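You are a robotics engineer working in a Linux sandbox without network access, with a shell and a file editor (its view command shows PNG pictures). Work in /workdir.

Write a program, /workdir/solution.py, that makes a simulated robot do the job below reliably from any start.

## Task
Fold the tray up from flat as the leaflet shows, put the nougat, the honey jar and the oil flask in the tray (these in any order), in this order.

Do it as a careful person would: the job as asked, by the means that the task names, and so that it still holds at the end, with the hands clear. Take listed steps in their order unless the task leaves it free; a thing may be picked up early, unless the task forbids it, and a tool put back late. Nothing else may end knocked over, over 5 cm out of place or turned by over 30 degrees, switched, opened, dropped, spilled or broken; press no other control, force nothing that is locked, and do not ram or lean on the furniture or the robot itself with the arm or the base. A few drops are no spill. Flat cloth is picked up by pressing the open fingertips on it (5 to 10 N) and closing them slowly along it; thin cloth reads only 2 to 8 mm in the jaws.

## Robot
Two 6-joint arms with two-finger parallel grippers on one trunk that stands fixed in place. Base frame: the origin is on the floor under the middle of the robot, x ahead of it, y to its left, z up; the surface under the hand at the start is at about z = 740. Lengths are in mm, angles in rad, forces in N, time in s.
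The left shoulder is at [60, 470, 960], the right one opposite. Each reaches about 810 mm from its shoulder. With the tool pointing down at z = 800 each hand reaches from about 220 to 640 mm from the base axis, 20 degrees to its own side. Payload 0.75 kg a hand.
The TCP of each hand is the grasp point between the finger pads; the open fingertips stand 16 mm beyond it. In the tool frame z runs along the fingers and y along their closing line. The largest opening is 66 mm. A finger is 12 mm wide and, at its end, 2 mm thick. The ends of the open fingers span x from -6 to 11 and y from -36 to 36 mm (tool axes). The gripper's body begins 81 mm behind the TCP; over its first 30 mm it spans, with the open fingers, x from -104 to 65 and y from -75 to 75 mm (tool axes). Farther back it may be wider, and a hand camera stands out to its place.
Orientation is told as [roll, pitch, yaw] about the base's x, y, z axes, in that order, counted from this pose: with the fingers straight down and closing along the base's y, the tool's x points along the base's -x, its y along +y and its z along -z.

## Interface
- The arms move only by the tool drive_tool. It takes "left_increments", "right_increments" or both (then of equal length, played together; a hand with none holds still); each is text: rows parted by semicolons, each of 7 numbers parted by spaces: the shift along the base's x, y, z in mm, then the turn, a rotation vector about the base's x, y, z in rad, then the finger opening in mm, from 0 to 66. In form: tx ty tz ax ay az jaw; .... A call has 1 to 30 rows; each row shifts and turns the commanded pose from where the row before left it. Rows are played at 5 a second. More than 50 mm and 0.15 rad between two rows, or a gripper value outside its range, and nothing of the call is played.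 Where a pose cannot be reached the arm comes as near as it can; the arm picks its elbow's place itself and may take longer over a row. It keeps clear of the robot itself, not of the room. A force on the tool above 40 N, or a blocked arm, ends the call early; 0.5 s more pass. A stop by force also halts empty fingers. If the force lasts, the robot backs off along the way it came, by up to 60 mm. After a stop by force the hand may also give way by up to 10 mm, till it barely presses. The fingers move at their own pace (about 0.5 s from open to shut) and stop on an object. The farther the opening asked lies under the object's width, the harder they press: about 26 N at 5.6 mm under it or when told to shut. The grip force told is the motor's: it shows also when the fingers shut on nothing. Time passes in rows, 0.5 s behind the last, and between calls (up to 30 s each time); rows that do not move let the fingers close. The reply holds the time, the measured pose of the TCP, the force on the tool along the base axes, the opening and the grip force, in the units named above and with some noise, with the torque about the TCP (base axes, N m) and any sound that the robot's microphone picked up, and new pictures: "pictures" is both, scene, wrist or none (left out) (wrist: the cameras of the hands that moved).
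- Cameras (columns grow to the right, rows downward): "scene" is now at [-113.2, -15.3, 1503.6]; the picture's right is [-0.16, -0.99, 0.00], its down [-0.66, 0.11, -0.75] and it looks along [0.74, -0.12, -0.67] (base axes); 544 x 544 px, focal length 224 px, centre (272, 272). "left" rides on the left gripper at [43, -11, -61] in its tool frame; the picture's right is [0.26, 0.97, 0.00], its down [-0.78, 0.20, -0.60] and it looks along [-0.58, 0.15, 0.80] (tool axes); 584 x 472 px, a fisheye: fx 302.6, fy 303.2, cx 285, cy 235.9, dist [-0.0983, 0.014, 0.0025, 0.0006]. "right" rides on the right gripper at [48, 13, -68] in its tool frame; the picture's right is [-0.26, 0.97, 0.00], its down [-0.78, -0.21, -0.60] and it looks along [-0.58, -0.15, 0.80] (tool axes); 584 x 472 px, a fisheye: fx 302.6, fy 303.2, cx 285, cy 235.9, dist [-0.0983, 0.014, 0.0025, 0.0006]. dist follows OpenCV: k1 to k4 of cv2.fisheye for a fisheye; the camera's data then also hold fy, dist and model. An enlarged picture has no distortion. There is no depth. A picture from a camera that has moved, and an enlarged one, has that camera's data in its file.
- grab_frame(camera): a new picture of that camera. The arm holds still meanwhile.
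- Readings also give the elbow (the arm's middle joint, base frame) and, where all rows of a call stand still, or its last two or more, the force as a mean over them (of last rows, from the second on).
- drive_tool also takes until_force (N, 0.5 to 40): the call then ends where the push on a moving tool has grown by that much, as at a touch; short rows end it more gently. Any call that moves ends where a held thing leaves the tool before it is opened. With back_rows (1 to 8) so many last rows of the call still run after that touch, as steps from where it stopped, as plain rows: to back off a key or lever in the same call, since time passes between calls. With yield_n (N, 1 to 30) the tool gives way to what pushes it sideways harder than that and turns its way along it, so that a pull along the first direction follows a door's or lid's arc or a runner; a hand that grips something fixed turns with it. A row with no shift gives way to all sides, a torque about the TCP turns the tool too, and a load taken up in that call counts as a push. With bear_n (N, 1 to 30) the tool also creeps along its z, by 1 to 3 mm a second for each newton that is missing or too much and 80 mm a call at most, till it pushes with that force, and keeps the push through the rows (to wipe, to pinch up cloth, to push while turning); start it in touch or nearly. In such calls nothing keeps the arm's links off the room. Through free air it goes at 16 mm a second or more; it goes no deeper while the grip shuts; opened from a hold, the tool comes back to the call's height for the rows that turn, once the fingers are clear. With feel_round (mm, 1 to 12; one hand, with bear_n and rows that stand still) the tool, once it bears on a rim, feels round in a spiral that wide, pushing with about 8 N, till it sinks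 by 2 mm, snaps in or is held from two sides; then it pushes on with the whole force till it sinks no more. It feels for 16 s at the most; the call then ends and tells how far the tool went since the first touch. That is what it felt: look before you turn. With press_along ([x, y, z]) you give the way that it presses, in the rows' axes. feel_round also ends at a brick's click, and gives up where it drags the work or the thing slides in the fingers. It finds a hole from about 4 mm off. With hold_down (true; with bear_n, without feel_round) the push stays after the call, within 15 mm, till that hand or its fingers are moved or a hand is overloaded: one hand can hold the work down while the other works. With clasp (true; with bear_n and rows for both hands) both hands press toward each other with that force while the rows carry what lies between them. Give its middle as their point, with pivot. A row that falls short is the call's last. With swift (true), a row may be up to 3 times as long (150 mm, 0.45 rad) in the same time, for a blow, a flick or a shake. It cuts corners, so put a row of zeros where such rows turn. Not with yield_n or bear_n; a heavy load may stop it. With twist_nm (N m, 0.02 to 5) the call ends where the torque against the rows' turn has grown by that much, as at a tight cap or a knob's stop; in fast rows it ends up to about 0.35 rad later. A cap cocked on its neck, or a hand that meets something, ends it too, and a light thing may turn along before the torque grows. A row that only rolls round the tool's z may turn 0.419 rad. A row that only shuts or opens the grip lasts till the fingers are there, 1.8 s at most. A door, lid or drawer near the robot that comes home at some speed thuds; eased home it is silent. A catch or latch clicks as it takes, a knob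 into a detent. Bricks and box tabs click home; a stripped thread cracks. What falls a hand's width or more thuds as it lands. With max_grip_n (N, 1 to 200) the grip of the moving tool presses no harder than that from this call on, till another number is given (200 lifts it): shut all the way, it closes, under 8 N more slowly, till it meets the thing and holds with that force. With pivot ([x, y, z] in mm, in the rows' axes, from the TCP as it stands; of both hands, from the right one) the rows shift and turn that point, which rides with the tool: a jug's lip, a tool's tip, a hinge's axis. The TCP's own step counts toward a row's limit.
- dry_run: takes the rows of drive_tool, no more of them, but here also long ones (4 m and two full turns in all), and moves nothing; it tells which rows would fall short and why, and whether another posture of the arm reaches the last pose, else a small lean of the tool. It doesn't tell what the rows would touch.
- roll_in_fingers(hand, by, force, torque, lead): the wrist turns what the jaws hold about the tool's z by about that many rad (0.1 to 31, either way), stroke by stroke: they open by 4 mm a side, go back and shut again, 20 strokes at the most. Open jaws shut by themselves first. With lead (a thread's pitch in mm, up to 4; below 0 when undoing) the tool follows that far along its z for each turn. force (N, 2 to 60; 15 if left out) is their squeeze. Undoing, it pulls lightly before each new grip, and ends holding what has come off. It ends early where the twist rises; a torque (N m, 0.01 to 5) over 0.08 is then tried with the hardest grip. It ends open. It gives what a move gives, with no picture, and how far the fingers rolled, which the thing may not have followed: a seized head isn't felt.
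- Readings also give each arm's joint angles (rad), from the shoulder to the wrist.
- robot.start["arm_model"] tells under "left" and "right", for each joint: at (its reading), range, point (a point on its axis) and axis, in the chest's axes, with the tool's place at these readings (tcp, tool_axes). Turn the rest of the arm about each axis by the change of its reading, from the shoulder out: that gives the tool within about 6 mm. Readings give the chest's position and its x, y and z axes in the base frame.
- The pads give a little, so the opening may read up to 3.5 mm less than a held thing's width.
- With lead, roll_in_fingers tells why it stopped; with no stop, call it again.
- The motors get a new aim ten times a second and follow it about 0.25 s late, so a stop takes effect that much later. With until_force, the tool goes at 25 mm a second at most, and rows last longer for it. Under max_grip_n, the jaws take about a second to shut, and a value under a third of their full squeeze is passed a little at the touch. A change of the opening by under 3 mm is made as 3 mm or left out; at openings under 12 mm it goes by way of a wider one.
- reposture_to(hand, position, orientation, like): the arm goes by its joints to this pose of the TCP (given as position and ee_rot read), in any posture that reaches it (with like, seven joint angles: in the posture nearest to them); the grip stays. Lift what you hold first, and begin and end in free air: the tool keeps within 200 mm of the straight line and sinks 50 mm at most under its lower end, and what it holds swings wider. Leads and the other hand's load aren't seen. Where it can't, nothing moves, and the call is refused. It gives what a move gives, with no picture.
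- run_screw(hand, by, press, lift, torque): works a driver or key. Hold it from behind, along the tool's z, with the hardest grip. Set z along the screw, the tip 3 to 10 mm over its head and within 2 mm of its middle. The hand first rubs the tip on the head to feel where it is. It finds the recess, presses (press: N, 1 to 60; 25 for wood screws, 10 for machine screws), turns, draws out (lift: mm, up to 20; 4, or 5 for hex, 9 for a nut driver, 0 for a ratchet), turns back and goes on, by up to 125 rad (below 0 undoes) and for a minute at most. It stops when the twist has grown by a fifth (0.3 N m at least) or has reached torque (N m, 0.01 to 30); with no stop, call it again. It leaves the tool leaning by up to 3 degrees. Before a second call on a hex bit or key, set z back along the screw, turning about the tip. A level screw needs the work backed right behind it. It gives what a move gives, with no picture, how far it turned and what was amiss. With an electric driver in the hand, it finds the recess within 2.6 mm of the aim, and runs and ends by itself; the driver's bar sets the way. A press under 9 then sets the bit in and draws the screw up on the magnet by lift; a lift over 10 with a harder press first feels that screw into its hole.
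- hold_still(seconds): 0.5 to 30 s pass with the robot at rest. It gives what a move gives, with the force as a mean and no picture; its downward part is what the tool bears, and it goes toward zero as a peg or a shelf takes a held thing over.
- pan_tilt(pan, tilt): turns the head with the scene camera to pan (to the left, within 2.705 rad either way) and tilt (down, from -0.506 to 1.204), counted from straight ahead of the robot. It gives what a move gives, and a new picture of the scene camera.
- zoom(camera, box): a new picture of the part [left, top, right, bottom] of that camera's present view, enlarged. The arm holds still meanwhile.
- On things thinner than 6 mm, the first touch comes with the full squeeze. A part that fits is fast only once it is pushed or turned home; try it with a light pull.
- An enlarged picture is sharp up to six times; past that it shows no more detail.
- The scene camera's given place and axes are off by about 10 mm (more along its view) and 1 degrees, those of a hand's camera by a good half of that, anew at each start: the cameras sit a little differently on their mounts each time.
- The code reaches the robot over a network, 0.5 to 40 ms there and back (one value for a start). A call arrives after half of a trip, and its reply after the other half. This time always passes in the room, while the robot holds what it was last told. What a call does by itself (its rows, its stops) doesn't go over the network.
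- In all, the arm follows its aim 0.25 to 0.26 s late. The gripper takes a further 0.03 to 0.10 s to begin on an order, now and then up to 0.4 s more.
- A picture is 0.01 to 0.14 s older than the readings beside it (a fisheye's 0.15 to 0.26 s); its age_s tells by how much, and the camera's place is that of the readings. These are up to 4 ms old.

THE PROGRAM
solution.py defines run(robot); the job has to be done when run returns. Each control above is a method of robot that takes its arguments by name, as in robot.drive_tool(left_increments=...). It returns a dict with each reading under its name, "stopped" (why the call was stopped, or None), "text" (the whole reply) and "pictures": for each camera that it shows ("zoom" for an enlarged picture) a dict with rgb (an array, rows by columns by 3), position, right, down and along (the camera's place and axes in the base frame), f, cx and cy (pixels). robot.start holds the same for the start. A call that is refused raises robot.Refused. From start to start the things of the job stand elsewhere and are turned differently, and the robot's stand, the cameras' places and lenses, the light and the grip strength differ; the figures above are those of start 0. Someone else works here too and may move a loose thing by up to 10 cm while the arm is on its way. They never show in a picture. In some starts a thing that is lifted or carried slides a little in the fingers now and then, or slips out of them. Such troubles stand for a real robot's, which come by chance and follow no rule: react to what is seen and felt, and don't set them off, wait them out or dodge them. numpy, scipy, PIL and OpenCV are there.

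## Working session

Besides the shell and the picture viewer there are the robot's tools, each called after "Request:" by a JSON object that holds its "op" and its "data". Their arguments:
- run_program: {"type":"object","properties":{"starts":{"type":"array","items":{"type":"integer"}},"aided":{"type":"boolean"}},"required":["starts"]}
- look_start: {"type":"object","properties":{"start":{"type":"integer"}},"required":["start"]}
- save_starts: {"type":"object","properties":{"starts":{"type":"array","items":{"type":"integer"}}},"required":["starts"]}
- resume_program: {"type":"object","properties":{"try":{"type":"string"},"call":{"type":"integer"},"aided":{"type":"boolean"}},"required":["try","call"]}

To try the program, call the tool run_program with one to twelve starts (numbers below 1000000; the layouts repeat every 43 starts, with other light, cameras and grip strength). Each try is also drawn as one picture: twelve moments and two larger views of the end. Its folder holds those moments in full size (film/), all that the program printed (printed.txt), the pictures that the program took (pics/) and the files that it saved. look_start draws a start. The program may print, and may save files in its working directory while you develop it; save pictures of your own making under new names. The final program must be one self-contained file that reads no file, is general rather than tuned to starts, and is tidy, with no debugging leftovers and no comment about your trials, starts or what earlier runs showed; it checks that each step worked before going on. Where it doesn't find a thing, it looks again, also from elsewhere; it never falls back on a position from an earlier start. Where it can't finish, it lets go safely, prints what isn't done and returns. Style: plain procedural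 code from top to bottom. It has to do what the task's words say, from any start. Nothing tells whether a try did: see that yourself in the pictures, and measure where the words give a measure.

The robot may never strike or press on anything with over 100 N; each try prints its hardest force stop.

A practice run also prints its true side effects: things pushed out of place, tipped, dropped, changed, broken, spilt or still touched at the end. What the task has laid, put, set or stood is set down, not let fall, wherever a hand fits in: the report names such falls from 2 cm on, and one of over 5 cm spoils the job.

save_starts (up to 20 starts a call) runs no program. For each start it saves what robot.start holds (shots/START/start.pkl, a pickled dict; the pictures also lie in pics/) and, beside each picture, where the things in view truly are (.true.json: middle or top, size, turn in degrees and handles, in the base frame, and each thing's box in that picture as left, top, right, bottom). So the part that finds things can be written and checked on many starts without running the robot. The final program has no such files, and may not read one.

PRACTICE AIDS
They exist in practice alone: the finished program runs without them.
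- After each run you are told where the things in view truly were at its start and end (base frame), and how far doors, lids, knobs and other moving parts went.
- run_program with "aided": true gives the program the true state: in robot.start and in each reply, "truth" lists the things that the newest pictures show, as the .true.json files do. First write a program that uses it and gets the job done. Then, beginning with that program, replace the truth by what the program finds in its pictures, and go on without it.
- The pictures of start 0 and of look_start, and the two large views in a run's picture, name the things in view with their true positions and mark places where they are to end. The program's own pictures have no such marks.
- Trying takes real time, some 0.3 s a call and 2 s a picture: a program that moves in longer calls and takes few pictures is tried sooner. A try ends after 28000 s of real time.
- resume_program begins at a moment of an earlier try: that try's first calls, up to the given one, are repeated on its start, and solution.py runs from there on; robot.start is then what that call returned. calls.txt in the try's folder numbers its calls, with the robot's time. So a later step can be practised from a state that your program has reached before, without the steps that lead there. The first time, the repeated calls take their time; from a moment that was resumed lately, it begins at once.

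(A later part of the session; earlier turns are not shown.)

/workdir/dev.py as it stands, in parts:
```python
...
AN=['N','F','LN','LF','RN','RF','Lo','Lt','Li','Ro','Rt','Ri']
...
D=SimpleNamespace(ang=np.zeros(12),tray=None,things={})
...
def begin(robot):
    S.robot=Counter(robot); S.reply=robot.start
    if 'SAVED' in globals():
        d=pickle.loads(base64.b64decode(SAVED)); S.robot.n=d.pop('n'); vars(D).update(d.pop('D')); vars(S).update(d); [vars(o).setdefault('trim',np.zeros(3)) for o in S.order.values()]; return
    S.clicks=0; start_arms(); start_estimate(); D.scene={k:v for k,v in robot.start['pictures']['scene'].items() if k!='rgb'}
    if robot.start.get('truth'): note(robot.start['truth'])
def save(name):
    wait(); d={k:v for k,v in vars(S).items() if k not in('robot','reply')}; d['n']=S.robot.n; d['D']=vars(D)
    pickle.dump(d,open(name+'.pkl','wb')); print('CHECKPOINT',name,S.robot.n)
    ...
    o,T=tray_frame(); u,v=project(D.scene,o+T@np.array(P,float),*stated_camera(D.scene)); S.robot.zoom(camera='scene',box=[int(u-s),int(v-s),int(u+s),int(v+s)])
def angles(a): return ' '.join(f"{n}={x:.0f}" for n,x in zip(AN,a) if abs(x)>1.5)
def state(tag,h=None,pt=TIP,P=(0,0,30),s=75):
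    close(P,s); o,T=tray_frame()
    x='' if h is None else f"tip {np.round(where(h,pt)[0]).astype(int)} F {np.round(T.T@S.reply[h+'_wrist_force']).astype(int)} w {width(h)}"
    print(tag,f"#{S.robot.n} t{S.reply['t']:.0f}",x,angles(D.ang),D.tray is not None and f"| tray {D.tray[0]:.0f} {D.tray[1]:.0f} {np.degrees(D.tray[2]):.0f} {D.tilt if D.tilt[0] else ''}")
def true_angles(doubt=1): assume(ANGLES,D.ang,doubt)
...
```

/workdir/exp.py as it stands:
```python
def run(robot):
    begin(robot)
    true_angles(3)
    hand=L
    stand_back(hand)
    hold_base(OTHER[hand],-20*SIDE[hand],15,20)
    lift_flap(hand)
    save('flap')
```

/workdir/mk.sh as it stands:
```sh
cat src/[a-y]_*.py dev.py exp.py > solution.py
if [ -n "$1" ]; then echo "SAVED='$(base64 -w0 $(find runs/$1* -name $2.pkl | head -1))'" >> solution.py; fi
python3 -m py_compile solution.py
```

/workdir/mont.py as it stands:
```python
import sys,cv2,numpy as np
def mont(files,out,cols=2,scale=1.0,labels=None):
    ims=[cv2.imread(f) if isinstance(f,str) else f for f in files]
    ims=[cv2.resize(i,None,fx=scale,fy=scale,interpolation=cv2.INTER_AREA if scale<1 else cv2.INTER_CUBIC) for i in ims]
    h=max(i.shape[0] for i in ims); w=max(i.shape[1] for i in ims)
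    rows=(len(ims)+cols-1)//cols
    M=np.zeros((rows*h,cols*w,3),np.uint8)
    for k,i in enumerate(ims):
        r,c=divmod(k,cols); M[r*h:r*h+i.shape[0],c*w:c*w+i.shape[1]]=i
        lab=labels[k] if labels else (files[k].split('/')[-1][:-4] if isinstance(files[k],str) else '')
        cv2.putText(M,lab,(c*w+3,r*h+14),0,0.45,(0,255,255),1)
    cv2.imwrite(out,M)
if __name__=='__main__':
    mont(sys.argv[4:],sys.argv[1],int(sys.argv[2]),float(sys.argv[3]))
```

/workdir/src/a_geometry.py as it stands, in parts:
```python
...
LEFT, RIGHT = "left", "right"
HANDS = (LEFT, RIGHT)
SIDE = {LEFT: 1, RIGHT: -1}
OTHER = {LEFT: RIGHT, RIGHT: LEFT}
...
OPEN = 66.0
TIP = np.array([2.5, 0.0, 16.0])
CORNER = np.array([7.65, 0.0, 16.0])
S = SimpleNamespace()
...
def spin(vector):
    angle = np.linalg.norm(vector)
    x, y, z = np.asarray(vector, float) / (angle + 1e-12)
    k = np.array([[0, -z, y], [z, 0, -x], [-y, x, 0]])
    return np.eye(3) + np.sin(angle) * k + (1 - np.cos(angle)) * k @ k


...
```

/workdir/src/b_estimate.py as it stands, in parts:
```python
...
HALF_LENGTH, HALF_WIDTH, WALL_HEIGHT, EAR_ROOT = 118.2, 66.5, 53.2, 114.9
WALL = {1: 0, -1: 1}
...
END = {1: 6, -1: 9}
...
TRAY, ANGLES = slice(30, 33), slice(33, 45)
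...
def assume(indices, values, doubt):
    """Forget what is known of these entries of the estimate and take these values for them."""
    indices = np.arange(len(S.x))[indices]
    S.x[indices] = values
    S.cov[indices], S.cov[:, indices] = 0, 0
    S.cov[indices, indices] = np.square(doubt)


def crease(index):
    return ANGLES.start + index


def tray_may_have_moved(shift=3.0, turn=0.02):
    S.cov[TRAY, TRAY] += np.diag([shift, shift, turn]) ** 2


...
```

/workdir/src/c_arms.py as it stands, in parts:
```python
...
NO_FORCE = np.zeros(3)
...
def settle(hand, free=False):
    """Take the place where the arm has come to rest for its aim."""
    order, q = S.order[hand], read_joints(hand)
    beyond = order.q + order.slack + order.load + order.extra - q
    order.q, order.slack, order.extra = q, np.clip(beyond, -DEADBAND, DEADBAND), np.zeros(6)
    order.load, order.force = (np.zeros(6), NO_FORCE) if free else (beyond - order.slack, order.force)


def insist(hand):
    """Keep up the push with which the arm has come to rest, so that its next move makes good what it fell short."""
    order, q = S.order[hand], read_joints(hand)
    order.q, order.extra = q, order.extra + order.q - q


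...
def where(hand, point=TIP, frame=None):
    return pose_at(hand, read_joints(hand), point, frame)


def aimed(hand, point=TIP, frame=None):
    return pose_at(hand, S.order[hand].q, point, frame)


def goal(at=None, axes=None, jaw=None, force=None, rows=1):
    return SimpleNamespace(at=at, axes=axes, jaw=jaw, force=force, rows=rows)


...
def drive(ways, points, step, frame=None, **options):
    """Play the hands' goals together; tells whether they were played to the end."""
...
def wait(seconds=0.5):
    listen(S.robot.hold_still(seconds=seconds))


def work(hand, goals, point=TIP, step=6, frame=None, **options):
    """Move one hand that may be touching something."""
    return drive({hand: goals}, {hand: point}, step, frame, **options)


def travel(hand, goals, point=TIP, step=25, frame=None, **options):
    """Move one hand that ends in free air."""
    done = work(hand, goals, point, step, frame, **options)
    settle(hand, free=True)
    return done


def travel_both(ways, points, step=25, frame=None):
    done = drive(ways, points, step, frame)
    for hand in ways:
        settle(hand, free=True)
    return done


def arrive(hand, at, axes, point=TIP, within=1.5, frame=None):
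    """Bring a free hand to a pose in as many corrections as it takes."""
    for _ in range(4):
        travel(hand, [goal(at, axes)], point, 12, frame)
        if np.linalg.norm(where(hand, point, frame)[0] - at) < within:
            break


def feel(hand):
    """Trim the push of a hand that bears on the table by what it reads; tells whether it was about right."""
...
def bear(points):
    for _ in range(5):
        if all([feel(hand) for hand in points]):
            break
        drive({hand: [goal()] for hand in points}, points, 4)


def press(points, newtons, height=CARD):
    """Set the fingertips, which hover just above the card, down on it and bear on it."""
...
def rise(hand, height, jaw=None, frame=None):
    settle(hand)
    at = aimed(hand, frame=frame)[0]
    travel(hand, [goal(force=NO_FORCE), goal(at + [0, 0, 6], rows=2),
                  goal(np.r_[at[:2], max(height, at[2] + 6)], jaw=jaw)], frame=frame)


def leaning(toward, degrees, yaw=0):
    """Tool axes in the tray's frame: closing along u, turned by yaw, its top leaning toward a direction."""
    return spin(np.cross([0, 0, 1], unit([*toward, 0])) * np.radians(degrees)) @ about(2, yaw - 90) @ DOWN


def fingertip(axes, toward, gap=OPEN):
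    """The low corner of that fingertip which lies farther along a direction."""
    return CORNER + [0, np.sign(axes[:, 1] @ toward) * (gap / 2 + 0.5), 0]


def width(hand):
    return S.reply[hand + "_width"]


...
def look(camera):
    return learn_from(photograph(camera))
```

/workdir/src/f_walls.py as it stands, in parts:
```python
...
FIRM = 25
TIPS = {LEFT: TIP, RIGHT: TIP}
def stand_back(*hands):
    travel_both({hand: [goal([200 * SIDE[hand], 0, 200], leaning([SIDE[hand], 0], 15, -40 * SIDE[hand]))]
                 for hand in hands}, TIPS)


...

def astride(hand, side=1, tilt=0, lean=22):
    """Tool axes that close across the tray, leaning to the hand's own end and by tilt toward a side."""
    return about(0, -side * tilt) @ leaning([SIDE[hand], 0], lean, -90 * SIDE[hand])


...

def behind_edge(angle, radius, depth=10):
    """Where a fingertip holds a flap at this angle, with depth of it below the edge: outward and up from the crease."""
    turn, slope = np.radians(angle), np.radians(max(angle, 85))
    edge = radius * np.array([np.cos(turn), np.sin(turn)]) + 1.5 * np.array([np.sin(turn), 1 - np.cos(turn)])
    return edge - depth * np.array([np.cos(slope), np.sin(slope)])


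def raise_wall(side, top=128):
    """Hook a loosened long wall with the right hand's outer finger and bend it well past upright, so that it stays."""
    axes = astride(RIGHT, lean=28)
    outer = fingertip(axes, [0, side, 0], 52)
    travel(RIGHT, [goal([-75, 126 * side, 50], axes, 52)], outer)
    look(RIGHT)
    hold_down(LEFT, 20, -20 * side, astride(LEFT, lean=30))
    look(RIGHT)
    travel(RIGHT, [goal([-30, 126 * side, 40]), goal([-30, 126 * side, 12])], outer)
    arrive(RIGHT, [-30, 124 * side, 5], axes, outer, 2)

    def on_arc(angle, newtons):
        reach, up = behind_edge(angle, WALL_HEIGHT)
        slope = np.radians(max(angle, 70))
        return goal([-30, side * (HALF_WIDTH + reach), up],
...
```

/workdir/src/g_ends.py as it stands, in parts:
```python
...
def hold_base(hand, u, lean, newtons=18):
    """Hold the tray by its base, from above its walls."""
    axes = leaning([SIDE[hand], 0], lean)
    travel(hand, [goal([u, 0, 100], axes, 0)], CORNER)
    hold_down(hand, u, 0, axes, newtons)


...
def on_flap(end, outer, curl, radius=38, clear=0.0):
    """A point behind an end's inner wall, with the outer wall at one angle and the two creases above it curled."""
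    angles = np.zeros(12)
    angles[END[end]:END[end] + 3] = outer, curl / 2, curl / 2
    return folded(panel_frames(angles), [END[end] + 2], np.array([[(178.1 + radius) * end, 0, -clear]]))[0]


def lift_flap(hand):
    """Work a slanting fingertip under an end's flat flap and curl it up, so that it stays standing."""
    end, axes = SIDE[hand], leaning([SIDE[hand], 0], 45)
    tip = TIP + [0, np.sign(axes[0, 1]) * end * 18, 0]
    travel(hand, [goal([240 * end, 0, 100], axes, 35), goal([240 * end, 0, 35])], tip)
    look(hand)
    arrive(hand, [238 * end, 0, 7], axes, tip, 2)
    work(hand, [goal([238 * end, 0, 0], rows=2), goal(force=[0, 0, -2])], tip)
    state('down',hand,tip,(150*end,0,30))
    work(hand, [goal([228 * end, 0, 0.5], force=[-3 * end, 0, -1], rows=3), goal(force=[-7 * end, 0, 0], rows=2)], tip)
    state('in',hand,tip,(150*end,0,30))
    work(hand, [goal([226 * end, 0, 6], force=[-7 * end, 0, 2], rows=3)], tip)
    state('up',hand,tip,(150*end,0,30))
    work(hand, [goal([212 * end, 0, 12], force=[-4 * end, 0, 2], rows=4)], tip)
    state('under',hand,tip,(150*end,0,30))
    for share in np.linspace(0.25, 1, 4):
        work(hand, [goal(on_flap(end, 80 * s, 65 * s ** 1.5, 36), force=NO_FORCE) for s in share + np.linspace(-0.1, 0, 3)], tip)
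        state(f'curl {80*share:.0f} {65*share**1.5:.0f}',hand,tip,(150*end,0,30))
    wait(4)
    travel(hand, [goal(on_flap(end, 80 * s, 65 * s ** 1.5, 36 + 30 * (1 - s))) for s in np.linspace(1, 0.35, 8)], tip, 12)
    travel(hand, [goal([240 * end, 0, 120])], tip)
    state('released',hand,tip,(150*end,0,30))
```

Request:
{"op": "resume_program", "data": {"try": "043_start14", "call": 289, "aided": true}}

```text
start 14: the program ran to its end; ended at 391 s after 30 calls; force stops 0; side effects: wg tray is still touched; picture: runs/044_start14/film.png
truly, at the start (base frame, mm): tray middle [375.0, 17.0, 741.0], turned -72.0 degrees; nougat middle [591.0, 193.0, 756.0], turned -134.0 degrees; tray inside top [379.0, 18.0, 743.0], turned -72.0 degrees; honey jar middle [378.0, 412.0, 772.0], turned -175.0 degrees; oil flask middle [362.0, -396.0, 803.0], turned -42.0 degrees; tray front wall middle [287.0, -12.0, 741.0], turned to 0.0 degrees (shut 90.0, open 0.0); tray right front ear middle [333.0, -149.0, 741.0], turned to 0.0 degrees (shut 90.0, open 0.0); tray left wall top middle [321.0, 183.0, 741.0], turned to 0.0 degrees (shut 90.0, open 0.0); tray left inner wall middle [312.0, 211.0, 741.0], turned to 0.0 degrees (shut 90.0, open 0.0); tray left outer wall middle [330.0, 155.0, 741.0], turned to 0.0 degrees (shut 90.0, open 0.0); tray left front ear middle [243.0, 126.0, 741.0], turned to 0.0 degrees (shut 90.0, open 0.0); tray right outer wall middle [421.0, -121.0, 741.0], turned to 0.0 degrees (shut 90.0, open 0.0); tray right wall top middle [430.0, -149.0, 741.0], turned to 0.0 degrees (shut 90.0, open 0.0); tray left back ear middle [418.0, 183.0, 741.0], turned to 0.0 degrees (shut 90.0, open 0.0); tray right inner wall middle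 [439.0, -177.0, 741.0], turned to 0.0 degrees (shut 90.0, open 0.0); tray right back ear middle [508.0, -92.0, 741.0], turned to 0.0 degrees (shut 90.0, open 0.0)
truly, at the end (base frame, mm): tray middle [387.0, -1.0, 741.0], turned -89.0 degrees; nougat middle [591.0, 193.0, 756.0], turned -134.0 degrees; tray inside top [391.0, -1.0, 743.0], turned -89.0 degrees; honey jar middle [378.0, 412.0, 772.0], turned -175.0 degrees; oil flask middle [362.0, -396.0, 803.0], turned -42.0 degrees; tray back wall middle [464.0, -1.0, 766.0], turned to 67.8 degrees (shut 90.0, open 0.0); tray front wall middle [310.0, -2.0, 766.0], turned to 66.1 degrees (shut 90.0, open 0.0); tray right back ear middle [437.0, -118.0, 776.0], turned to 85.6 degrees (shut 90.0, open 0.0); tray right front ear middle [339.0, -121.0, 776.0], turned to 82.1 degrees (shut 90.0, open 0.0); tray right outer wall middle [389.0, -146.0, 742.0], turned to 0.1 degrees (shut 90.0, open 0.0); tray left inner wall middle [385.0, 203.0, 743.0], turned to 0.9 degrees (shut 90.0, open 0.0); tray left back ear middle [435.0, 116.0, 776.0], turned to 85.8 degrees (shut 90.0, open 0.0); tray right wall top middle [389.0, -176.0, 742.0], turned to 0.1 degrees (shut 90.0, open 0.0); tray left front ear middle [336.0, 115.0, 777.0], turned to 85.4 degrees (shut 90.0, open 0.0); tray left wall top middle [385.0, 173.0, 742.0], turned to 0.7 degrees (shut 90.0, open 0.0); tray left outer wall middle [386.0, 144.0, 742.0], turned to 0.5 degrees (shut 90.0, open 0.0)
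truly, parts that move: tray front wall turns from 90 (shut) to 0 (open) degrees: 0 at the start, 0 to 128.7 on the way, 66.1 at the end; tray right front ear turns from 90 (shut) to 0 (open) degrees: 0 at the start, -0.1 to 145.2 on the way, 82.1 at the end; tray left wall top turns from 90 (shut) to 0 (open) degrees: 0 at the start, 0 to 1.5 on the way, 0.7 at the end; tray left inner wall turns from 90 (shut) to 0 (open) degrees: 0 at the start, 0 to 1.3 on the way, 0.9 at the end; tray left outer wall turns from 90 (shut) to 0 (open) degrees: 0 at the start, 0 to 1.9 on the way, 0.5 at the end; tray left front ear turns from 90 (shut) to 0 (open) degrees: 0 at the start, 0 to 145.3 on the way, 85.4 at the end; tray right outer wall turns from 90 (shut) to 0 (open) degrees: 0 at the start, 0 to 0.2 on the way, 0.1 at the end; tray right wall top turns from 90 (shut) to 0 (open) degrees: 0 at the start, 0 to 0.1 on the way, 0.1 at the end
down #300 t368 tip [238  -2   1] F [ 3  2 10] w 34.2 N=66 F=68 LN=86 LF=86 RN=82 RF=86 | tray 386 3 91 
in #302 t370 tip [228  -3   2] F [10  7  7] w 35.4 N=66 F=68 LN=86 LF=86 RN=82 RF=86 | tray 386 2 91 
up #304 t371 tip [227  -4   6] F [ 6 -2 -6] w 36.0 N=66 F=68 LN=86 LF=86 RN=82 RF=86 Lo=2 | tray 386 2 91 
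under #306 t372 tip [224  -7   7] F [11  3 -5] w 36.4 N=66 F=68 LN=85 LF=86 RN=82 RF=86 Lo=2 | tray 387 -1 91 
curl 20 8 #308 t374 tip [208  -1  36] F [ 1  1 -4] w 35.0 N=66 F=68 LN=85 LF=86 RN=82 RF=86 | tray 387 -1 91 
curl 40 23 #310 t376 tip [183  -1  69] F [ 1  0 -4] w 35.0 N=66 F=68 LN=85 LF=86 RN=82 RF=86 | tray 387 -1 91 
curl 60 42 #312 t378 tip [141  -2  87] F [3 5 1] w 35.0 N=66 F=68 LN=85 LF=86 RN=82 RF=86 | tray 387 -1 91 
curl 80 65 #314 t381 tip [98 -2 78] F [4 4 2] w 35.0 N=66 F=68 LN=85 LF=86 RN=82 RF=86 | tray 387 -1 91 
released #318 t390 tip [240  -3 119] F [-2 -6 -3] w 35.0 N=66 F=68 LN=85 LF=86 RN=82 RF=86 | tray 387 -1 91 
CHECKPOINT flap 319
```

```bash
cd /workdir; python3 - <<'E'
s=open('src/g_ends.py').read()
a=s.index("    work(hand, [goal([238 * end, 0, 0]"); b=s.index("    for share in np.linspace(0.25")
s=s[:a]+'''    work(hand, [goal([237 * end, 0, 1], rows=2), goal([228 * end, 0, 1], force=[-3 * end, 0, 0], rows=3),
                goal(force=[-6 * end, 0, 0], rows=2)], tip)
    state('in',hand,tip,(150*end,0,30))
    work(hand, [goal([226 * end, 0, 14], force=[-6 * end, 0, 1], rows=6), goal(rows=6)], tip)
    state('up',hand,tip,(150*end,0,30))
    travel(hand, [goal([236 * end, 0, 10], force=NO_FORCE, rows=3)], tip)
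    arrive(hand, [236 * end, 0, 5], axes, tip, 2)
    state('out',hand,tip,(150*end,0,30))
    work(hand, [goal([234 * end, 0, 1], rows=2), goal([222 * end, 0, 1], force=[-2 * end, 0, 0], rows=4)], tip)
    state('under',hand,tip,(150*end,0,30))
    work(hand, [goal([220 * end, 0, 12], force=[-3 * end, 0, 1], rows=3), goal([214 * end, 0, 25], rows=3)], tip)
    state('lifted',hand,tip,(150*end,0,30))
'''+s[b:]
open('src/g_ends.py','w').write(s)
s=open('dev.py').read()
s=s.replace("""def angles(a): return ' '.join(f"{n}={x:.0f}" for n,x in zip(AN,a) if abs(x)>1.5)""","""def angles(a): return ' '.join(f"{n}={x:.0f}" for n,x in zip(AN,a) if abs(x)>1.5)
def changed():
    old=getattr(D,'shown',np.zeros(12)); k=abs(D.ang-old)>.8; D.shown=np.where(k,D.ang,old)
    return ' '.join(f"{n}={x:.0f}" for n,x,c in zip(AN,D.ang,k) if c)""").replace("x,angles(D.ang),D.tray","x,changed(),D.tray")
open('dev.py','w').write(s)
E
sh mk.sh 043_start14 ears
```

```text
(no output)
```

Request:
{"op": "resume_program", "data": {"try": "043_start14", "call": 289, "aided": true}}

```text
start 14: the program ran to its end; ended at 398 s after 35 calls; force stops 0; side effects: wg tray is still touched; picture: runs/045_start14/film.png
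truly, at the start (base frame, mm): tray middle [375.0, 17.0, 741.0], turned -72.0 degrees; nougat middle [591.0, 193.0, 756.0], turned -134.0 degrees; tray inside top [379.0, 18.0, 743.0], turned -72.0 degrees; honey jar middle [378.0, 412.0, 772.0], turned -175.0 degrees; oil flask middle [362.0, -396.0, 803.0], turned -42.0 degrees; tray front wall middle [287.0, -12.0, 741.0], turned to 0.0 degrees (shut 90.0, open 0.0); tray right front ear middle [333.0, -149.0, 741.0], turned to 0.0 degrees (shut 90.0, open 0.0); tray left wall top middle [321.0, 183.0, 741.0], turned to 0.0 degrees (shut 90.0, open 0.0); tray left inner wall middle [312.0, 211.0, 741.0], turned to 0.0 degrees (shut 90.0, open 0.0); tray left outer wall middle [330.0, 155.0, 741.0], turned to 0.0 degrees (shut 90.0, open 0.0); tray left front ear middle [243.0, 126.0, 741.0], turned to 0.0 degrees (shut 90.0, open 0.0); tray right outer wall middle [421.0, -121.0, 741.0], turned to 0.0 degrees (shut 90.0, open 0.0); tray right wall top middle [430.0, -149.0, 741.0], turned to 0.0 degrees (shut 90.0, open 0.0); tray left back ear middle [418.0, 183.0, 741.0], turned to 0.0 degrees (shut 90.0, open 0.0); tray right inner wall middle [439.0, -177.0, 741.0], turned to 0.0 degrees (shut 90.0, open 0.0); tray right back ear middle [508.0, -92.0, 741.0], turned to 0.0 degrees (shut 90.0, open 0.0)
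truly, at the end (base frame, mm): tray middle [387.0, 3.0, 741.0], turned -89.0 degrees; nougat middle [591.0, 193.0, 756.0], turned -134.0 degrees; tray inside top [391.0, 3.0, 743.0], turned -89.0 degrees; honey jar middle [378.0, 412.0, 772.0], turned -175.0 degrees; oil flask middle [362.0, -396.0, 803.0], turned -42.0 degrees; tray back wall middle [463.0, 5.0, 766.0], turned to 67.8 degrees (shut 90.0, open 0.0); tray front wall middle [310.0, 1.0, 766.0], turned to 66.1 degrees (shut 90.0, open 0.0); tray right back ear middle [438.0, -113.0, 776.0], turned to 85.7 degrees (shut 90.0, open 0.0); tray right front ear middle [340.0, -117.0, 776.0], turned to 82.2 degrees (shut 90.0, open 0.0); tray right outer wall middle [390.0, -142.0, 742.0], turned to 0.1 degrees (shut 90.0, open 0.0); tray left inner wall middle [382.0, 207.0, 742.0], turned to 0.5 degrees (shut 90.0, open 0.0); tray right wall top middle [391.0, -172.0, 742.0], turned to 0.1 degrees (shut 90.0, open 0.0); tray left back ear middle [433.0, 121.0, 776.0], turned to 85.9 degrees (shut 90.0, open 0.0); tray left wall top middle [383.0, 178.0, 742.0], turned to 0.4 degrees (shut 90.0, open 0.0); tray left front ear middle [334.0, 119.0, 777.0], turned to 85.5 degrees (shut 90.0, open 0.0); tray left outer wall middle [384.0, 148.0, 742.0], turned to 0.1 degrees (shut 90.0, open 0.0)
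truly, parts that move: tray front wall turns from 90 (shut) to 0 (open) degrees: 0 at the start, 0 to 66.1 on the way, 66.1 at the end; tray right front ear turns from 90 (shut) to 0 (open) degrees: 0 at the start, 0 to 82.3 on the way, 82.2 at the end; tray left wall top turns from 90 (shut) to 0 (open) degrees: 0 at the start, 0 to 0.4 on the way, 0.4 at the end; tray left inner wall turns from 90 (shut) to 0 (open) degrees: 0 at the start, 0 to 0.5 on the way, 0.5 at the end; tray left outer wall turns from 90 (shut) to 0 (open) degrees: 0 at the start, 0 to 0.5 on the way, 0.1 at the end; tray left front ear turns from 90 (shut) to 0 (open) degrees: 0 at the start, 0 to 85.5 on the way, 85.5 at the end; tray right outer wall turns from 90 (shut) to 0 (open) degrees: 0 at the start, 0 to 0.1 on the way, 0.1 at the end; tray right wall top turns from 90 (shut) to 0 (open) degrees: 0 at the start, 0 to 0.1 on the way, 0.1 at the end
in #302 t370 tip [229  -3   2] F [7 3 5] w 35.6 N=66 F=68 LN=86 LF=86 RN=82 RF=86 | tray 387 4 91 
up #304 t373 tip [218   5  14] F [-1 -1 -4] w 35.0  | tray 387 4 91 
out #307 t375 tip [238   1   5] F [ 0 -2  1] w 35.0  | tray 387 4 91 
under #309 t377 tip [229  -4   1] F [11  8 12] w 34.8  | tray 387 4 91 
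lifted #311 t379 tip [209   5  24] F [ 1  0 -4] w 35.0  | tray 387 3 91 
curl 20 8 #313 t381 tip [207   2  37] F [-1  1 -4] w 35.0  | tray 387 3 91 
curl 40 23 #315 t383 tip [181   0  67] F [ 1  2 -3] w 35.0  | tray 387 3 91 
curl 60 42 #317 t385 tip [141   1  86] F [3 3 2] w 35.0  | tray 387 3 91 
curl 80 65 #319 t388 tip [97  2 79] F [4 4 2] w 35.0  | tray 387 3 91 
released #323 t397 tip [241   0 118] F [-1  0 -4] w 35.0  | tray 387 3 91 
CHECKPOINT flap 324
```

```bash
cd /workdir; python3 - <<'E'
s=open('src/f_walls.py').read()
a=s.index("def astride("); b=s.index("def behind_edge(")
s=s[:a]+'''def astride(hand, out, tilt=0, lean=22):
    """Tool axes that close along an outward direction of the tray, with their top tilted that way."""
    square = leaning([SIDE[hand], 0], lean, -90 * SIDE[hand]) if out[1] else leaning([1, 0], 0)
    return spin(np.cross([0, 0, 1], out) * np.radians(tilt)) @ square


def hold_down(hand, u, v, axes, newtons=FIRM):
    travel(hand, [goal([u, v, max(40, aimed(hand)[0][2])], axes, 0), goal([u, v, 12])], CORNER)
    press({hand: CORNER}, newtons)


def grip_force(hand):
    return S.reply[hand + "_gripper_force"]


def inner_tip(hand, out):
    return fingertip(astride(hand, out), -out, width(hand))


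def nip(hand, out, edge, tilt):
    """Bear on the card with the inner fingertip and, with that one at rest, close the outer one on the card's edge."""
    inner = inner_tip(hand, out)
    press({hand: inner}, FIRM)
    settle(hand)
    at = aimed(hand, inner)[0]
    gap = edge - out @ at - 1
    work(hand, [goal(at - out * (width(hand) - gap) / 2, jaw=gap - 1, rows=3), goal()], inner, max_grip_n=13)
    bear({hand: inner})
    work(hand, [goal(axes=astride(hand, out, 1), jaw=gap - 4.5, rows=3)], inner_tip(hand, out))
    bear({hand: inner_tip(hand, out)})
    work(hand, [goal(jaw=gap - 8, rows=3), goal(axes=astride(hand, out, tilt), rows=3)], inner_tip(hand, out))
    bear({hand: inner_tip(hand, out)})
    return grip_force(hand) > 3


def rock(tilts, out, by):
    """Tilt the nipping hands inward about their inner fingertips, which bends the card up; tells if it stayed nipped."""
    for tilt in range(4, by + 1, 4):
        for hand in tilts:
            settle(hand)
            feel(hand)
        drive({hand: [goal(axes=astride(hand, out, first - tilt), jaw=46, force=[0, 0, -FIRM] - 2 * out, rows=2)]
               for hand, first in tilts.items()}, {hand: inner_tip(hand, out) for hand in tilts}, 6)
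    wait(4)
    state('rocked')
    held = min(grip_force(hand) for hand in tilts) > 3
    ease_off(*tilts)
    for hand in tilts:
        rise(hand, 50, OPEN)
    tray_may_have_moved(5)
    return held


def ease_off(*hands):
    """Stop pressing before the jaws open, or they would drag the card along."""
    for hand in hands:
        settle(hand)
    drive({hand: [goal(force=[0, 0, -2], rows=2), goal(jaw=width(hand) + 4, force=NO_FORCE, rows=2)] for hand in hands},
          TIPS, 6)


def loosen_wall(side):
    """Bend a long wall up from flat, far enough for it to stay clear of the table.

    Each hand stands astride the wall, nips it between its edge and the base, and rocks it up. A nip on the flat edge
    lasts for a few degrees only, so the hands take turns until both have a finger well below the edge.
    """
    out, edge = np.array([0.0, side, 0]), HALF_WIDTH + WALL_HEIGHT
    axes = {LEFT: astride(LEFT, out, 3), RIGHT: astride(RIGHT, out, 2)}
    inner = {hand: fingertip(axes[hand], -out) for hand in HANDS}
    at = {hand: np.array([75 * SIDE[hand], 57 * side, 0]) for hand in HANDS}
    travel_both({hand: [goal(at[hand] + [0, 0, 90], axes[hand], OPEN), goal(at[hand] + [0, 0, 35])]
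                 for hand in HANDS}, inner)
    for hand in HANDS:
        look(hand)
    for hand in HANDS:
        arrive(hand, at[hand] + [0, 0, 9], axes[hand], inner[hand], 2)
    if not (nip(LEFT, out, edge, -4) and nip(RIGHT, out, edge, 1)):
        return False
    ease_off(LEFT)
    work(RIGHT, [goal(axes=astride(RIGHT, out, -3), rows=2)], inner_tip(RIGHT, out))
    travel(LEFT, [goal(at[LEFT] + [0, 0, 8], jaw=OPEN, rows=2), goal(axes=astride(LEFT, out, 1.5))], inner[LEFT])
    if not nip(LEFT, out, edge, 1):
        return False
    held = rock({LEFT: 1, RIGHT: -3}, out, 24)
    assume([crease(WALL[side])], 17, 5)
    state('loose')
    return held


'''+s[b:]
s=s.replace("axes = astride(RIGHT, lean=28)","out = np.array([0.0, side, 0])\n    axes = astride(RIGHT, out, lean=28)").replace("fingertip(axes, [0, side, 0], 52)","fingertip(axes, out, 52)").replace("astride(LEFT, lean=30)","astride(LEFT, out, lean=30)")
open('src/f_walls.py','w').write(s)
s=open('src/g_ends.py').read()
a=s.index("def lift_flap("); b=s.index("    for share in np.linspace(0.25")
s=s[:a]+'''def loosen_flap(hand):
    """Nip an end's flat flap by its edge and bend the inner wall up a little, so that a fingertip gets under it."""
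    end = SIDE[hand]
    out = np.array([end, 0.0, 0])
    axes = astride(hand, out, 3)
    inner = fingertip(axes, -out)
    travel(hand, [goal([166.5 * end, 5, 100], axes, OPEN), goal([166.5 * end, 5, 40])], inner)
    look(hand)
    arrive(hand, [166.5 * end, 5, 9], axes, inner, 2)
    if not nip(hand, out, 229, -4):
        return False
    state('nip',hand,inner,(150*end,0,30))
    held = rock({hand: -4}, out, 20)
    assume(crease(END[end]) + np.arange(3), [1, 6, 6], [1, 3, 3])
    state('loose',hand,inner,(150*end,0,30))
    return held


def lift_flap(hand):
    """Work a slanting fingertip under an end's loosened flap and curl it up, so that it stays standing."""
    end, axes = SIDE[hand], leaning([SIDE[hand], 0], 45)
    tip = TIP + [0, np.sign(axes[0, 1]) * end * 18, 0]
    travel(hand, [goal([240 * end, 0, 60], axes, 35), goal([240 * end, 0, 35])], tip)
    look(hand)
    print(angles(S.x[ANGLES]))
    arrive(hand, [237 * end, 0, 6], axes, tip, 2)
    work(hand, [goal([232 * end, 0, 2.5], rows=2), goal([216 * end, 0, 2.5], force=[-2 * end, 0, 0], rows=4)], tip)
    state('under',hand,tip,(150*end,0,30))
    work(hand, [goal([213 * end, 0, 12], force=[-3 * end, 0, 1], rows=3), goal([209 * end, 0, 25], rows=3)], tip)
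    state('lifted',hand,tip,(150*end,0,30))
'''+s[b:]
open('src/g_ends.py','w').write(s)
s=open('exp.py').read()
s=s.replace("    stand_back(hand)\n","    stand_back(R)\n    if not loosen_flap(hand): return\n    rise(hand,100)\n")
open('exp.py','w').write(s)
E
sh mk.sh 043_start14 ears
```

```text
(no output)
```

Request:
{"op": "resume_program", "data": {"try": "043_start14", "call": 289, "aided": true}}

```text
start 14: the program ran to its end; ended at 420 s after 54 calls; force stops 0; side effects: wg tray is still touched; picture: runs/046_start14/film.png
truly, at the start (base frame, mm): tray middle [375.0, 17.0, 741.0], turned -72.0 degrees; nougat middle [591.0, 193.0, 756.0], turned -134.0 degrees; tray inside top [379.0, 18.0, 743.0], turned -72.0 degrees; honey jar middle [378.0, 412.0, 772.0], turned -175.0 degrees; oil flask middle [362.0, -396.0, 803.0], turned -42.0 degrees; tray front wall middle [287.0, -12.0, 741.0], turned to 0.0 degrees (shut 90.0, open 0.0); tray right front ear middle [333.0, -149.0, 741.0], turned to 0.0 degrees (shut 90.0, open 0.0); tray left wall top middle [321.0, 183.0, 741.0], turned to 0.0 degrees (shut 90.0, open 0.0); tray left inner wall middle [312.0, 211.0, 741.0], turned to 0.0 degrees (shut 90.0, open 0.0); tray left outer wall middle [330.0, 155.0, 741.0], turned to 0.0 degrees (shut 90.0, open 0.0); tray left front ear middle [243.0, 126.0, 741.0], turned to 0.0 degrees (shut 90.0, open 0.0); tray right outer wall middle [421.0, -121.0, 741.0], turned to 0.0 degrees (shut 90.0, open 0.0); tray right wall top middle [430.0, -149.0, 741.0], turned to 0.0 degrees (shut 90.0, open 0.0); tray left back ear middle [418.0, 183.0, 741.0], turned to 0.0 degrees (shut 90.0, open 0.0); tray right inner wall middle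 [439.0, -177.0, 741.0], turned to 0.0 degrees (shut 90.0, open 0.0); tray right back ear middle [508.0, -92.0, 741.0], turned to 0.0 degrees (shut 90.0, open 0.0)
truly, at the end (base frame, mm): tray middle [386.0, 2.0, 741.0], turned -89.0 degrees; nougat middle [591.0, 193.0, 756.0], turned -134.0 degrees; tray inside top [390.0, 2.0, 743.0], turned -89.0 degrees; honey jar middle [378.0, 412.0, 772.0], turned -175.0 degrees; oil flask middle [362.0, -396.0, 803.0], turned -42.0 degrees; tray back wall middle [463.0, 4.0, 766.0], turned to 67.4 degrees (shut 90.0, open 0.0); tray front wall middle [309.0, 0.0, 766.0], turned to 65.9 degrees (shut 90.0, open 0.0); tray left inner wall middle [383.0, 166.0, 814.0], turned to 10.4 degrees (shut 90.0, open 0.0); tray right back ear middle [438.0, -114.0, 776.0], turned to 85.6 degrees (shut 90.0, open 0.0); tray right front ear middle [339.0, -118.0, 777.0], turned to 82.1 degrees (shut 90.0, open 0.0); tray right outer wall middle [390.0, -143.0, 742.0], turned to 0.0 degrees (shut 90.0, open 0.0); tray left wall top middle [383.0, 154.0, 787.0], turned to 1.4 degrees (shut 90.0, open 0.0); tray left back ear middle [433.0, 120.0, 776.0], turned to 85.9 degrees (shut 90.0, open 0.0); tray right wall top middle [391.0, -173.0, 742.0], turned to 0.1 degrees (shut 90.0, open 0.0); tray left front ear middle [334.0, 118.0, 777.0], turned to 85.5 degrees (shut 90.0, open 0.0); tray left outer wall middle [383.0, 136.0, 763.0], turned to 53.9 degrees (shut 90.0, open 0.0)
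truly, parts that move: tray front wall turns from 90 (shut) to 0 (open) degrees: 0 at the start, 0 to 66.1 on the way, 65.9 at the end; tray right front ear turns from 90 (shut) to 0 (open) degrees: 0 at the start, 0 to 82.3 on the way, 82.1 at the end; tray left wall top turns from 90 (shut) to 0 (open) degrees: 0 at the start, 0 to 11.6 on the way, 1.4 at the end; tray left inner wall turns from 90 (shut) to 0 (open) degrees: 0 at the start, 0 to 24.5 on the way, 10.4 at the end; tray left outer wall turns from 90 (shut) to 0 (open) degrees: 0 at the start, -0.1 to 97.8 on the way, 53.9 at the end; tray left front ear turns from 90 (shut) to 0 (open) degrees: 0 at the start, 0 to 108.6 on the way, 85.5 at the end; tray right outer wall turns from 90 (shut) to 0 (open) degrees: 0 at the start, 0 to 0 on the way, 0 at the end; tray right wall top turns from 90 (shut) to 0 (open) degrees: 0 at the start, 0 to 0.1 on the way, 0.1 at the end
nip #304 t369 tip [167   5   2] F [ 4  4 26] w 57.6 N=66 F=68 LN=86 LF=86 RN=82 RF=86 Lt=4 Li=4 | tray 386 4 91 
rocked #311 t379  Lt=5 Li=24 | tray 386 4 91 
loose #314 t382 tip [169   3  33] F [-1 -1 -3] w 65.5 Lt=0 Li=8 | tray 386 1 91 
N=66 F=68 LN=86 LF=86 RN=82 RF=86 Lt=4 Li=4
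under #328 t399 tip [215   3   1] F [3 4 2] w 34.6 Lo=2 Li=10 | tray 387 2 91 
lifted #330 t401 tip [206   4  24] F [-1 -3 -6] w 34.7 Lo=10 Lt=5 Li=14 | tray 387 2 91 
curl 20 8 #332 t403 tip [208   3  34] F [ 1 -1 -5] w 34.7 Lo=13 Lt=7 Li=16 | tray 386 2 91 
curl 40 23 #334 t405 tip [184   1  66] F [ 2  0 -4] w 34.8 Lo=35 Lt=8 Li=18 | tray 386 2 91 
curl 60 42 #336 t408 tip [144  -1  84] F [5 5 2] w 34.7 Lo=65 Lt=7 Li=16 | tray 386 2 91 
curl 80 65 #338 t410 tip [100  -3  78] F [4 4 5] w 34.5 LN=107 LF=108 Lo=97 Lt=8 | tray 386 2 91 
released #342 t419 tip [241  -1 117] F [-1  1 -4] w 34.5 LN=86 LF=86 Lo=54 Lt=1 Li=10 | tray 386 2 91 
CHECKPOINT flap 343
```

```bash
cd /workdir; cat >> src/g_ends.py <<'E'


def grip_wall(hand):
    """Hold the tray by its near wall, set upright, so that the wall's end backs the end wall that is being rolled."""
    other, out = OTHER[hand], np.array([0, 1.0, 0])
    axes, at = astride(hand, out, -2, 25), np.array([40 * SIDE[hand], HALF_WIDTH, 28])
    travel(hand, [goal(at + [20 * SIDE[hand], 0, 80], axes, OPEN)])
    look(hand)
    hold_base(other, 45 * SIDE[other], 20)
    look(hand)
    arrive(hand, at, axes, TIP, 2)
    work(hand, [goal(jaw=30, rows=3), goal(jaw=0, rows=3), goal(rows=4)], max_grip_n=25)
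    state('pinch',hand)
    settle(hand)
    S.order[hand].force, S.order[hand].trim = np.array([0, 0, -18.0]), np.array([0, 0, 18.0])
    bear({hand: TIP})
    rise(other, 100)
    assume([crease(WALL[1])], 88, 3)
    state('held',hand)


def roll_end(hand):
    """Push the standing flap over with the inner finger, back it with the outer one, and pinch the two walls home."""
    end = SIDE[hand]
    out = np.array([end, 0.0, 0])
    axes = astride(hand, out, 20)
    inner = TIP - np.sign(axes[:, 1] @ out) * np.array([0, 26.5, 0])
    start = on_flap(end, 50, 10, 34, 14)
    travel(hand, [goal([225 * end, 0, 130], axes, 50)], inner)
    look(hand)
    print(angles(S.x[ANGLES]))
    travel(hand, [goal([205 * end, 0, 75])], inner)
    for outer, curl in ((70, 15), (90, 22), (91, 45), (91, 68), (91, 90)):
        work(hand, [goal(on_flap(end, outer, curl, 38), force=NO_FORCE)], inner)
        arrive(hand, on_flap(end, outer, curl, 38), axes, inner, 2)
        state(f'push {outer} {curl}',hand,inner,(110*end,0,50),60)
    for curl, lean in ((105, 16), (120, 12), (135, 8), (150, 5), (165, 2), (180, 0)):
        at, axes = on_flap(end, 90, curl, 38), astride(hand, out, lean)
        gap = (120.5 - end * at[0]) / np.cos(np.radians(lean))
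        middle = at + np.sign(axes[:, 1] @ out) * axes[:, 1] * gap / 2
        work(hand, [goal(middle, axes, gap - 2, rows=3), goal()], max_grip_n=25)
        state(f'roll {curl} gap {gap:.0f} g{grip_force(hand):.0f} {middle}',hand,TIP,(110*end,0,50),60)
    work(hand, [goal(jaw=0), goal(rows=8)])
    state(f'pinch g{grip_force(hand):.0f}',hand,TIP,(110*end,0,50),60)
    work(hand, [goal(jaw=40), goal(rows=3)])
    rise(hand, 100)
    state('rolled',hand,TIP,(110*end,0,50),60)
E
cat > exp.py <<'E'
def run(robot):
    begin(robot)
    true_angles(3)
    rise(R,100)
    grip_wall(R)
    true_angles(3)
    save('grip')
    roll_end(L)
E
sh mk.sh 046_start14 flap
```

```text
(no output)
```

Request:
{"op": "resume_program", "data": {"try": "046_start14", "call": 343, "aided": true}}

```text
start 14: the program ran to its end; ended at 481 s after 62 calls; force stops 0; side effects: wg tray front is still touched; wg tray left side is still touched; wg tray left inner is still touched; picture: runs/047_start14/film.png
truly, at the start (base frame, mm): tray middle [375.0, 17.0, 741.0], turned -72.0 degrees; nougat middle [591.0, 193.0, 756.0], turned -134.0 degrees; tray inside top [379.0, 18.0, 743.0], turned -72.0 degrees; honey jar middle [378.0, 412.0, 772.0], turned -175.0 degrees; oil flask middle [362.0, -396.0, 803.0], turned -42.0 degrees; tray front wall middle [287.0, -12.0, 741.0], turned to 0.0 degrees (shut 90.0, open 0.0); tray right front ear middle [333.0, -149.0, 741.0], turned to 0.0 degrees (shut 90.0, open 0.0); tray left wall top middle [321.0, 183.0, 741.0], turned to 0.0 degrees (shut 90.0, open 0.0); tray left inner wall middle [312.0, 211.0, 741.0], turned to 0.0 degrees (shut 90.0, open 0.0); tray left outer wall middle [330.0, 155.0,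 741.0], turned to 0.0 degrees (shut 90.0, open 0.0); tray left front ear middle [243.0, 126.0, 741.0], turned to 0.0 degrees (shut 90.0, open 0.0); tray right outer wall middle [421.0, -121.0, 741.0], turned to 0.0 degrees (shut 90.0, open 0.0); tray right wall top middle [430.0, -149.0, 741.0], turned to 0.0 degrees (shut 90.0, open 0.0); tray left back ear middle [418.0, 183.0, 741.0], turned to 0.0 degrees (shut 90.0, open 0.0); tray right inner wall middle [439.0, -177.0, 741.0], turned to 0.0 degrees (shut 90.0, open 0.0); tray right back ear middle [508.0, -92.0, 741.0], turned to 0.0 degrees (shut 90.0, open 0.0)
truly, at the end (base frame, mm): tray middle [381.0, 14.0, 762.0], turned -86.0 degrees; nougat middle [591.0, 193.0, 756.0], turned -134.0 degrees; tray inside top [385.0, 14.0, 764.0], turned -86.0 degrees; honey jar middle [378.0, 412.0, 772.0], turned -175.0 degrees; oil flask middle [362.0, -396.0, 803.0], turned -42.0 degrees; tray left inner wall middle [369.0, 106.0, 815.0], turned to 116.6 degrees (shut 90.0, open 0.0); tray left outer wall middle [369.0, 129.0, 800.0], turned to 88.4 degrees (shut 90.0, open 0.0); tray left wall top middle [366.0, 126.0, 830.0], turned to 11.2 degrees (shut 90.0, open 0.0); tray left front ear middle [333.0, 123.0, 793.0], turned to 89.6 degrees (shut 90.0, open 0.0); tray front wall middle [313.0, 7.0, 780.0], turned to 91.5 degrees (shut 90.0, open 0.0); tray left back ear middle [411.0, 128.0, 809.0], turned to 89.1 degrees (shut 90.0, open 0.0); tray right front ear middle [351.0, -109.0, 769.0], turned to 82.4 degrees (shut 90.0, open 0.0); tray back wall middle [449.0, 16.0, 796.0], turned to 79.1 degrees (shut 90.0, open 0.0); tray right outer wall middle [391.0, -130.0, 749.0], turned to 6.1 degrees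 (shut 90.0, open 0.0); tray right back ear middle [428.0, -103.0, 785.0], turned to 85.6 degrees (shut 90.0, open 0.0); tray right wall top middle [393.0, -160.0, 750.0], turned to 0.1 degrees (shut 90.0, open 0.0)
truly, parts that move: tray front wall turns from 90 (shut) to 0 (open) degrees: 0 at the start, 0 to 91.8 on the way, 91.5 at the end; tray right front ear turns from 90 (shut) to 0 (open) degrees: 0 at the start, 0 to 82.4 on the way, 82.4 at the end; tray left wall top turns from 90 (shut) to 0 (open) degrees: 0 at the start, 0 to 21.2 on the way, 11.2 at the end; tray left inner wall turns from 90 (shut) to 0 (open) degrees: 0 at the start, 0 to 116.6 on the way, 116.6 at the end; tray left outer wall turns from 90 (shut) to 0 (open) degrees: 0 at the start, -0.1 to 97.8 on the way, 88.4 at the end; tray left front ear turns from 90 (shut) to 0 (open) degrees: 0 at the start, 0 to 110.2 on the way, 89.6 at the end; tray right outer wall turns from 90 (shut) to 0 (open) degrees: 0 at the start, 0 to 6.1 on the way, 6.1 at the end; tray right wall top turns from 90 (shut) to 0 (open) degrees: 0 at the start, 0 to 0.1 on the way, 0.1 at the end
pinch #357 t440 tip [-37  67  28] F [-5  4  2] w 2.0 N=91 LN=88 | tray 386 0 91 
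held #361 t444 tip [-37  67  28] F [-1 -1 17] w 2.0 N=92 | tray 386 0 91 
CHECKPOINT grip 362
N=92 F=67 LN=89 LF=86 RN=82 RF=85 Lo=55 Li=10
push 70 15 #370 t454 tip [143   1  95] F [ 1  1 -2] w 49.7 LN=89 Lo=72 | tray 386 0 91 
push 90 22 #375 t458 tip [103  -1  97] F [-4 -5 -3] w 49.5 LN=90 LF=91 Lo=90 Lt=6 Li=15 | tray 386 0 91 
push 91 45 #379 t460 tip [88 -1 90] F [6 4 3] w 49.5 LF=93 Lt=17 Li=26 | tray 386 0 91 
push 91 68 #383 t463 tip [78 -1 76] F [5 5 5] w 49.7 Lt=13 Li=56 | tray 386 0 91 
push 91 90 #388 t466 tip [74 -1 61] F [ 3 -1 11] w 50.1 F=70 LF=91 Lt=9 Li=83 | tray 386 0 91 
roll 105 gap 47 g0 [98.1  0.  44. ] #390 t468 tip [96 -2 51] F [10  6 18] w 43.8 F=71 LN=110 LF=92 Li=87 | tray 386 0 91 
roll 120 gap 43 g3 [99.6  0.  35.9] #392 t469 tip [96 -2 49] F [14  9 25] w 42.1 F=72 LN=108 Lt=10 Li=92 | tray 386 0 91 
roll 135 gap 37 g14 [102.3   0.   28.9] #394 t470 tip [96 -2 47] F [15 12 31] w 40.2 F=73 LN=102 LF=91 Lt=9 Li=98 | tray 386 0 91 
roll 150 gap 29 g22 [106.   0.  23.] #396 t472 tip [97 -2 44] F [14 11 33] w 38.4 F=74 LN=96 Lt=8 Li=104 | tray 386 0 91 
roll 165 gap 20 g27 [110.4   0.   18.9] #398 t473 tip [98 -2 42] F [10  8 34] w 36.9 F=75 LN=90 LF=90 Lt=9 Li=108 | tray 386 0 91 
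roll 180 gap 11 g27 [115.2   0.   16.7] #400 t475 tip [99 -2 39] F [ 6  6 30] w 35.1 F=76 LF=90 Lt=13 Li=111 | tray 386 0 91 
pinch g26 #402 t477 tip [101  -2  34] F [ 5  4 25] w 31.1 F=78 Lo=90 Lt=20 Li=115 | tray 386 0 91 
rolled #405 t481 tip [107  26  47] F [-18 -12 -26] w 43.2 F=79 Lo=88 Lt=11 Li=117 Ro=6 | tray 381 14 94 (9, 762.0)
```

```bash
cd /workdir; python3 mont.py tmp/m.png 3 0.62 $(ls runs/047_start14/pics/*zoom.png | sed -n '4p;6,8p;13,15p' | sed '4d')
```

```text
(no output)
```

View /workdir/tmp/m.png

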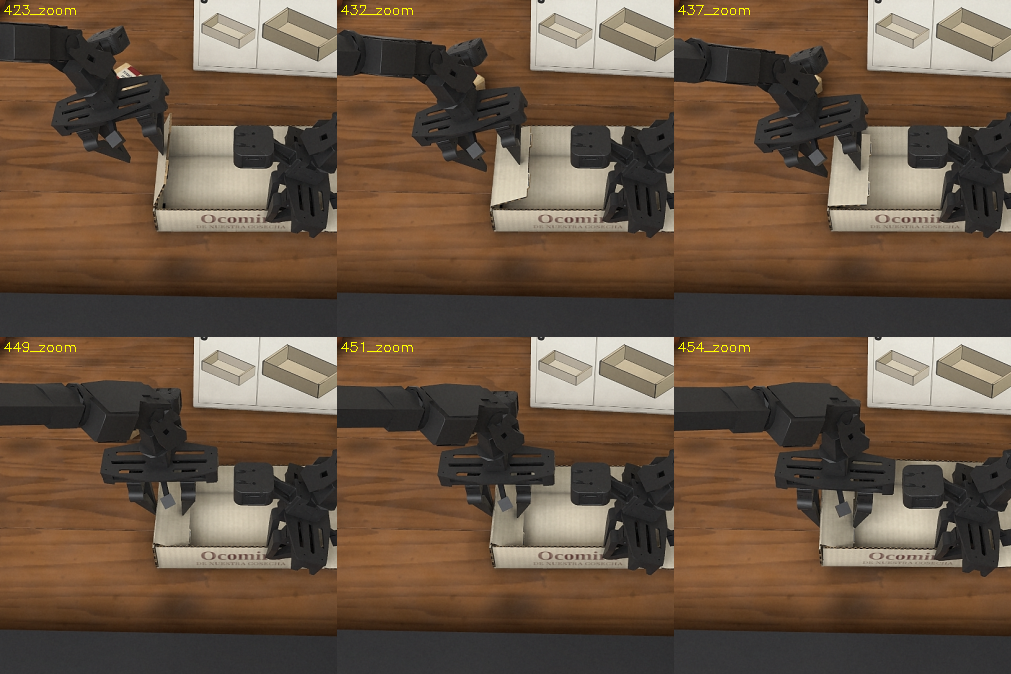

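```bash
cd /workdir; cat > exp.py <<'E'
def run(robot):
    begin(robot)
    true_angles(2); side=1
    out = np.array([0.0, side, 0])
    axes = astride(RIGHT, out, lean=28)
    outer = fingertip(axes, out, 52)
    travel(RIGHT, [goal([-30, 110 * side, 90], axes, 52)], outer)
    hold_down(LEFT, 20, -20 * side, astride(LEFT, out, lean=30))
    look(RIGHT)
    travel(RIGHT, [goal([-30, 100 * side, 40])], outer)
    def on_arc(angle, newtons):
        reach, up = behind_edge(angle, WALL_HEIGHT)
        slope = np.radians(max(angle, 70))
        return goal([-30, side * (HALF_WIDTH + reach), up],
                    force=newtons * np.array([0, -side * np.sin(slope), np.cos(slope)]))
    for top,secs in((128,[30]),(128,[30,30]),(138,[6]),(150,[6]),(160,[6])):
        for angle in (80, 100, top-15, top - 6, top, top):
            drive({RIGHT: [on_arc(angle, 6)], LEFT: [goal(force=[0, 4 * side, -FIRM])]}, {RIGHT: outer, LEFT: CORNER}, 6)
            insist(RIGHT); feel(LEFT)
        for s in secs: wait(s)
        state(f'top {top} {secs}',RIGHT,outer)
        drive({RIGHT: [on_arc(angle, 0) for angle in np.linspace(top, 60, 8)], LEFT: [goal(force=[0, 0, -FIRM])]},{RIGHT: outer, LEFT: CORNER}, 12)
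        settle(RIGHT,True); D.shown[0]=0
        state('back')
    wait(30); state('later')
E
sh mk.sh 043_start14 walls
```

```text
(no output)
```

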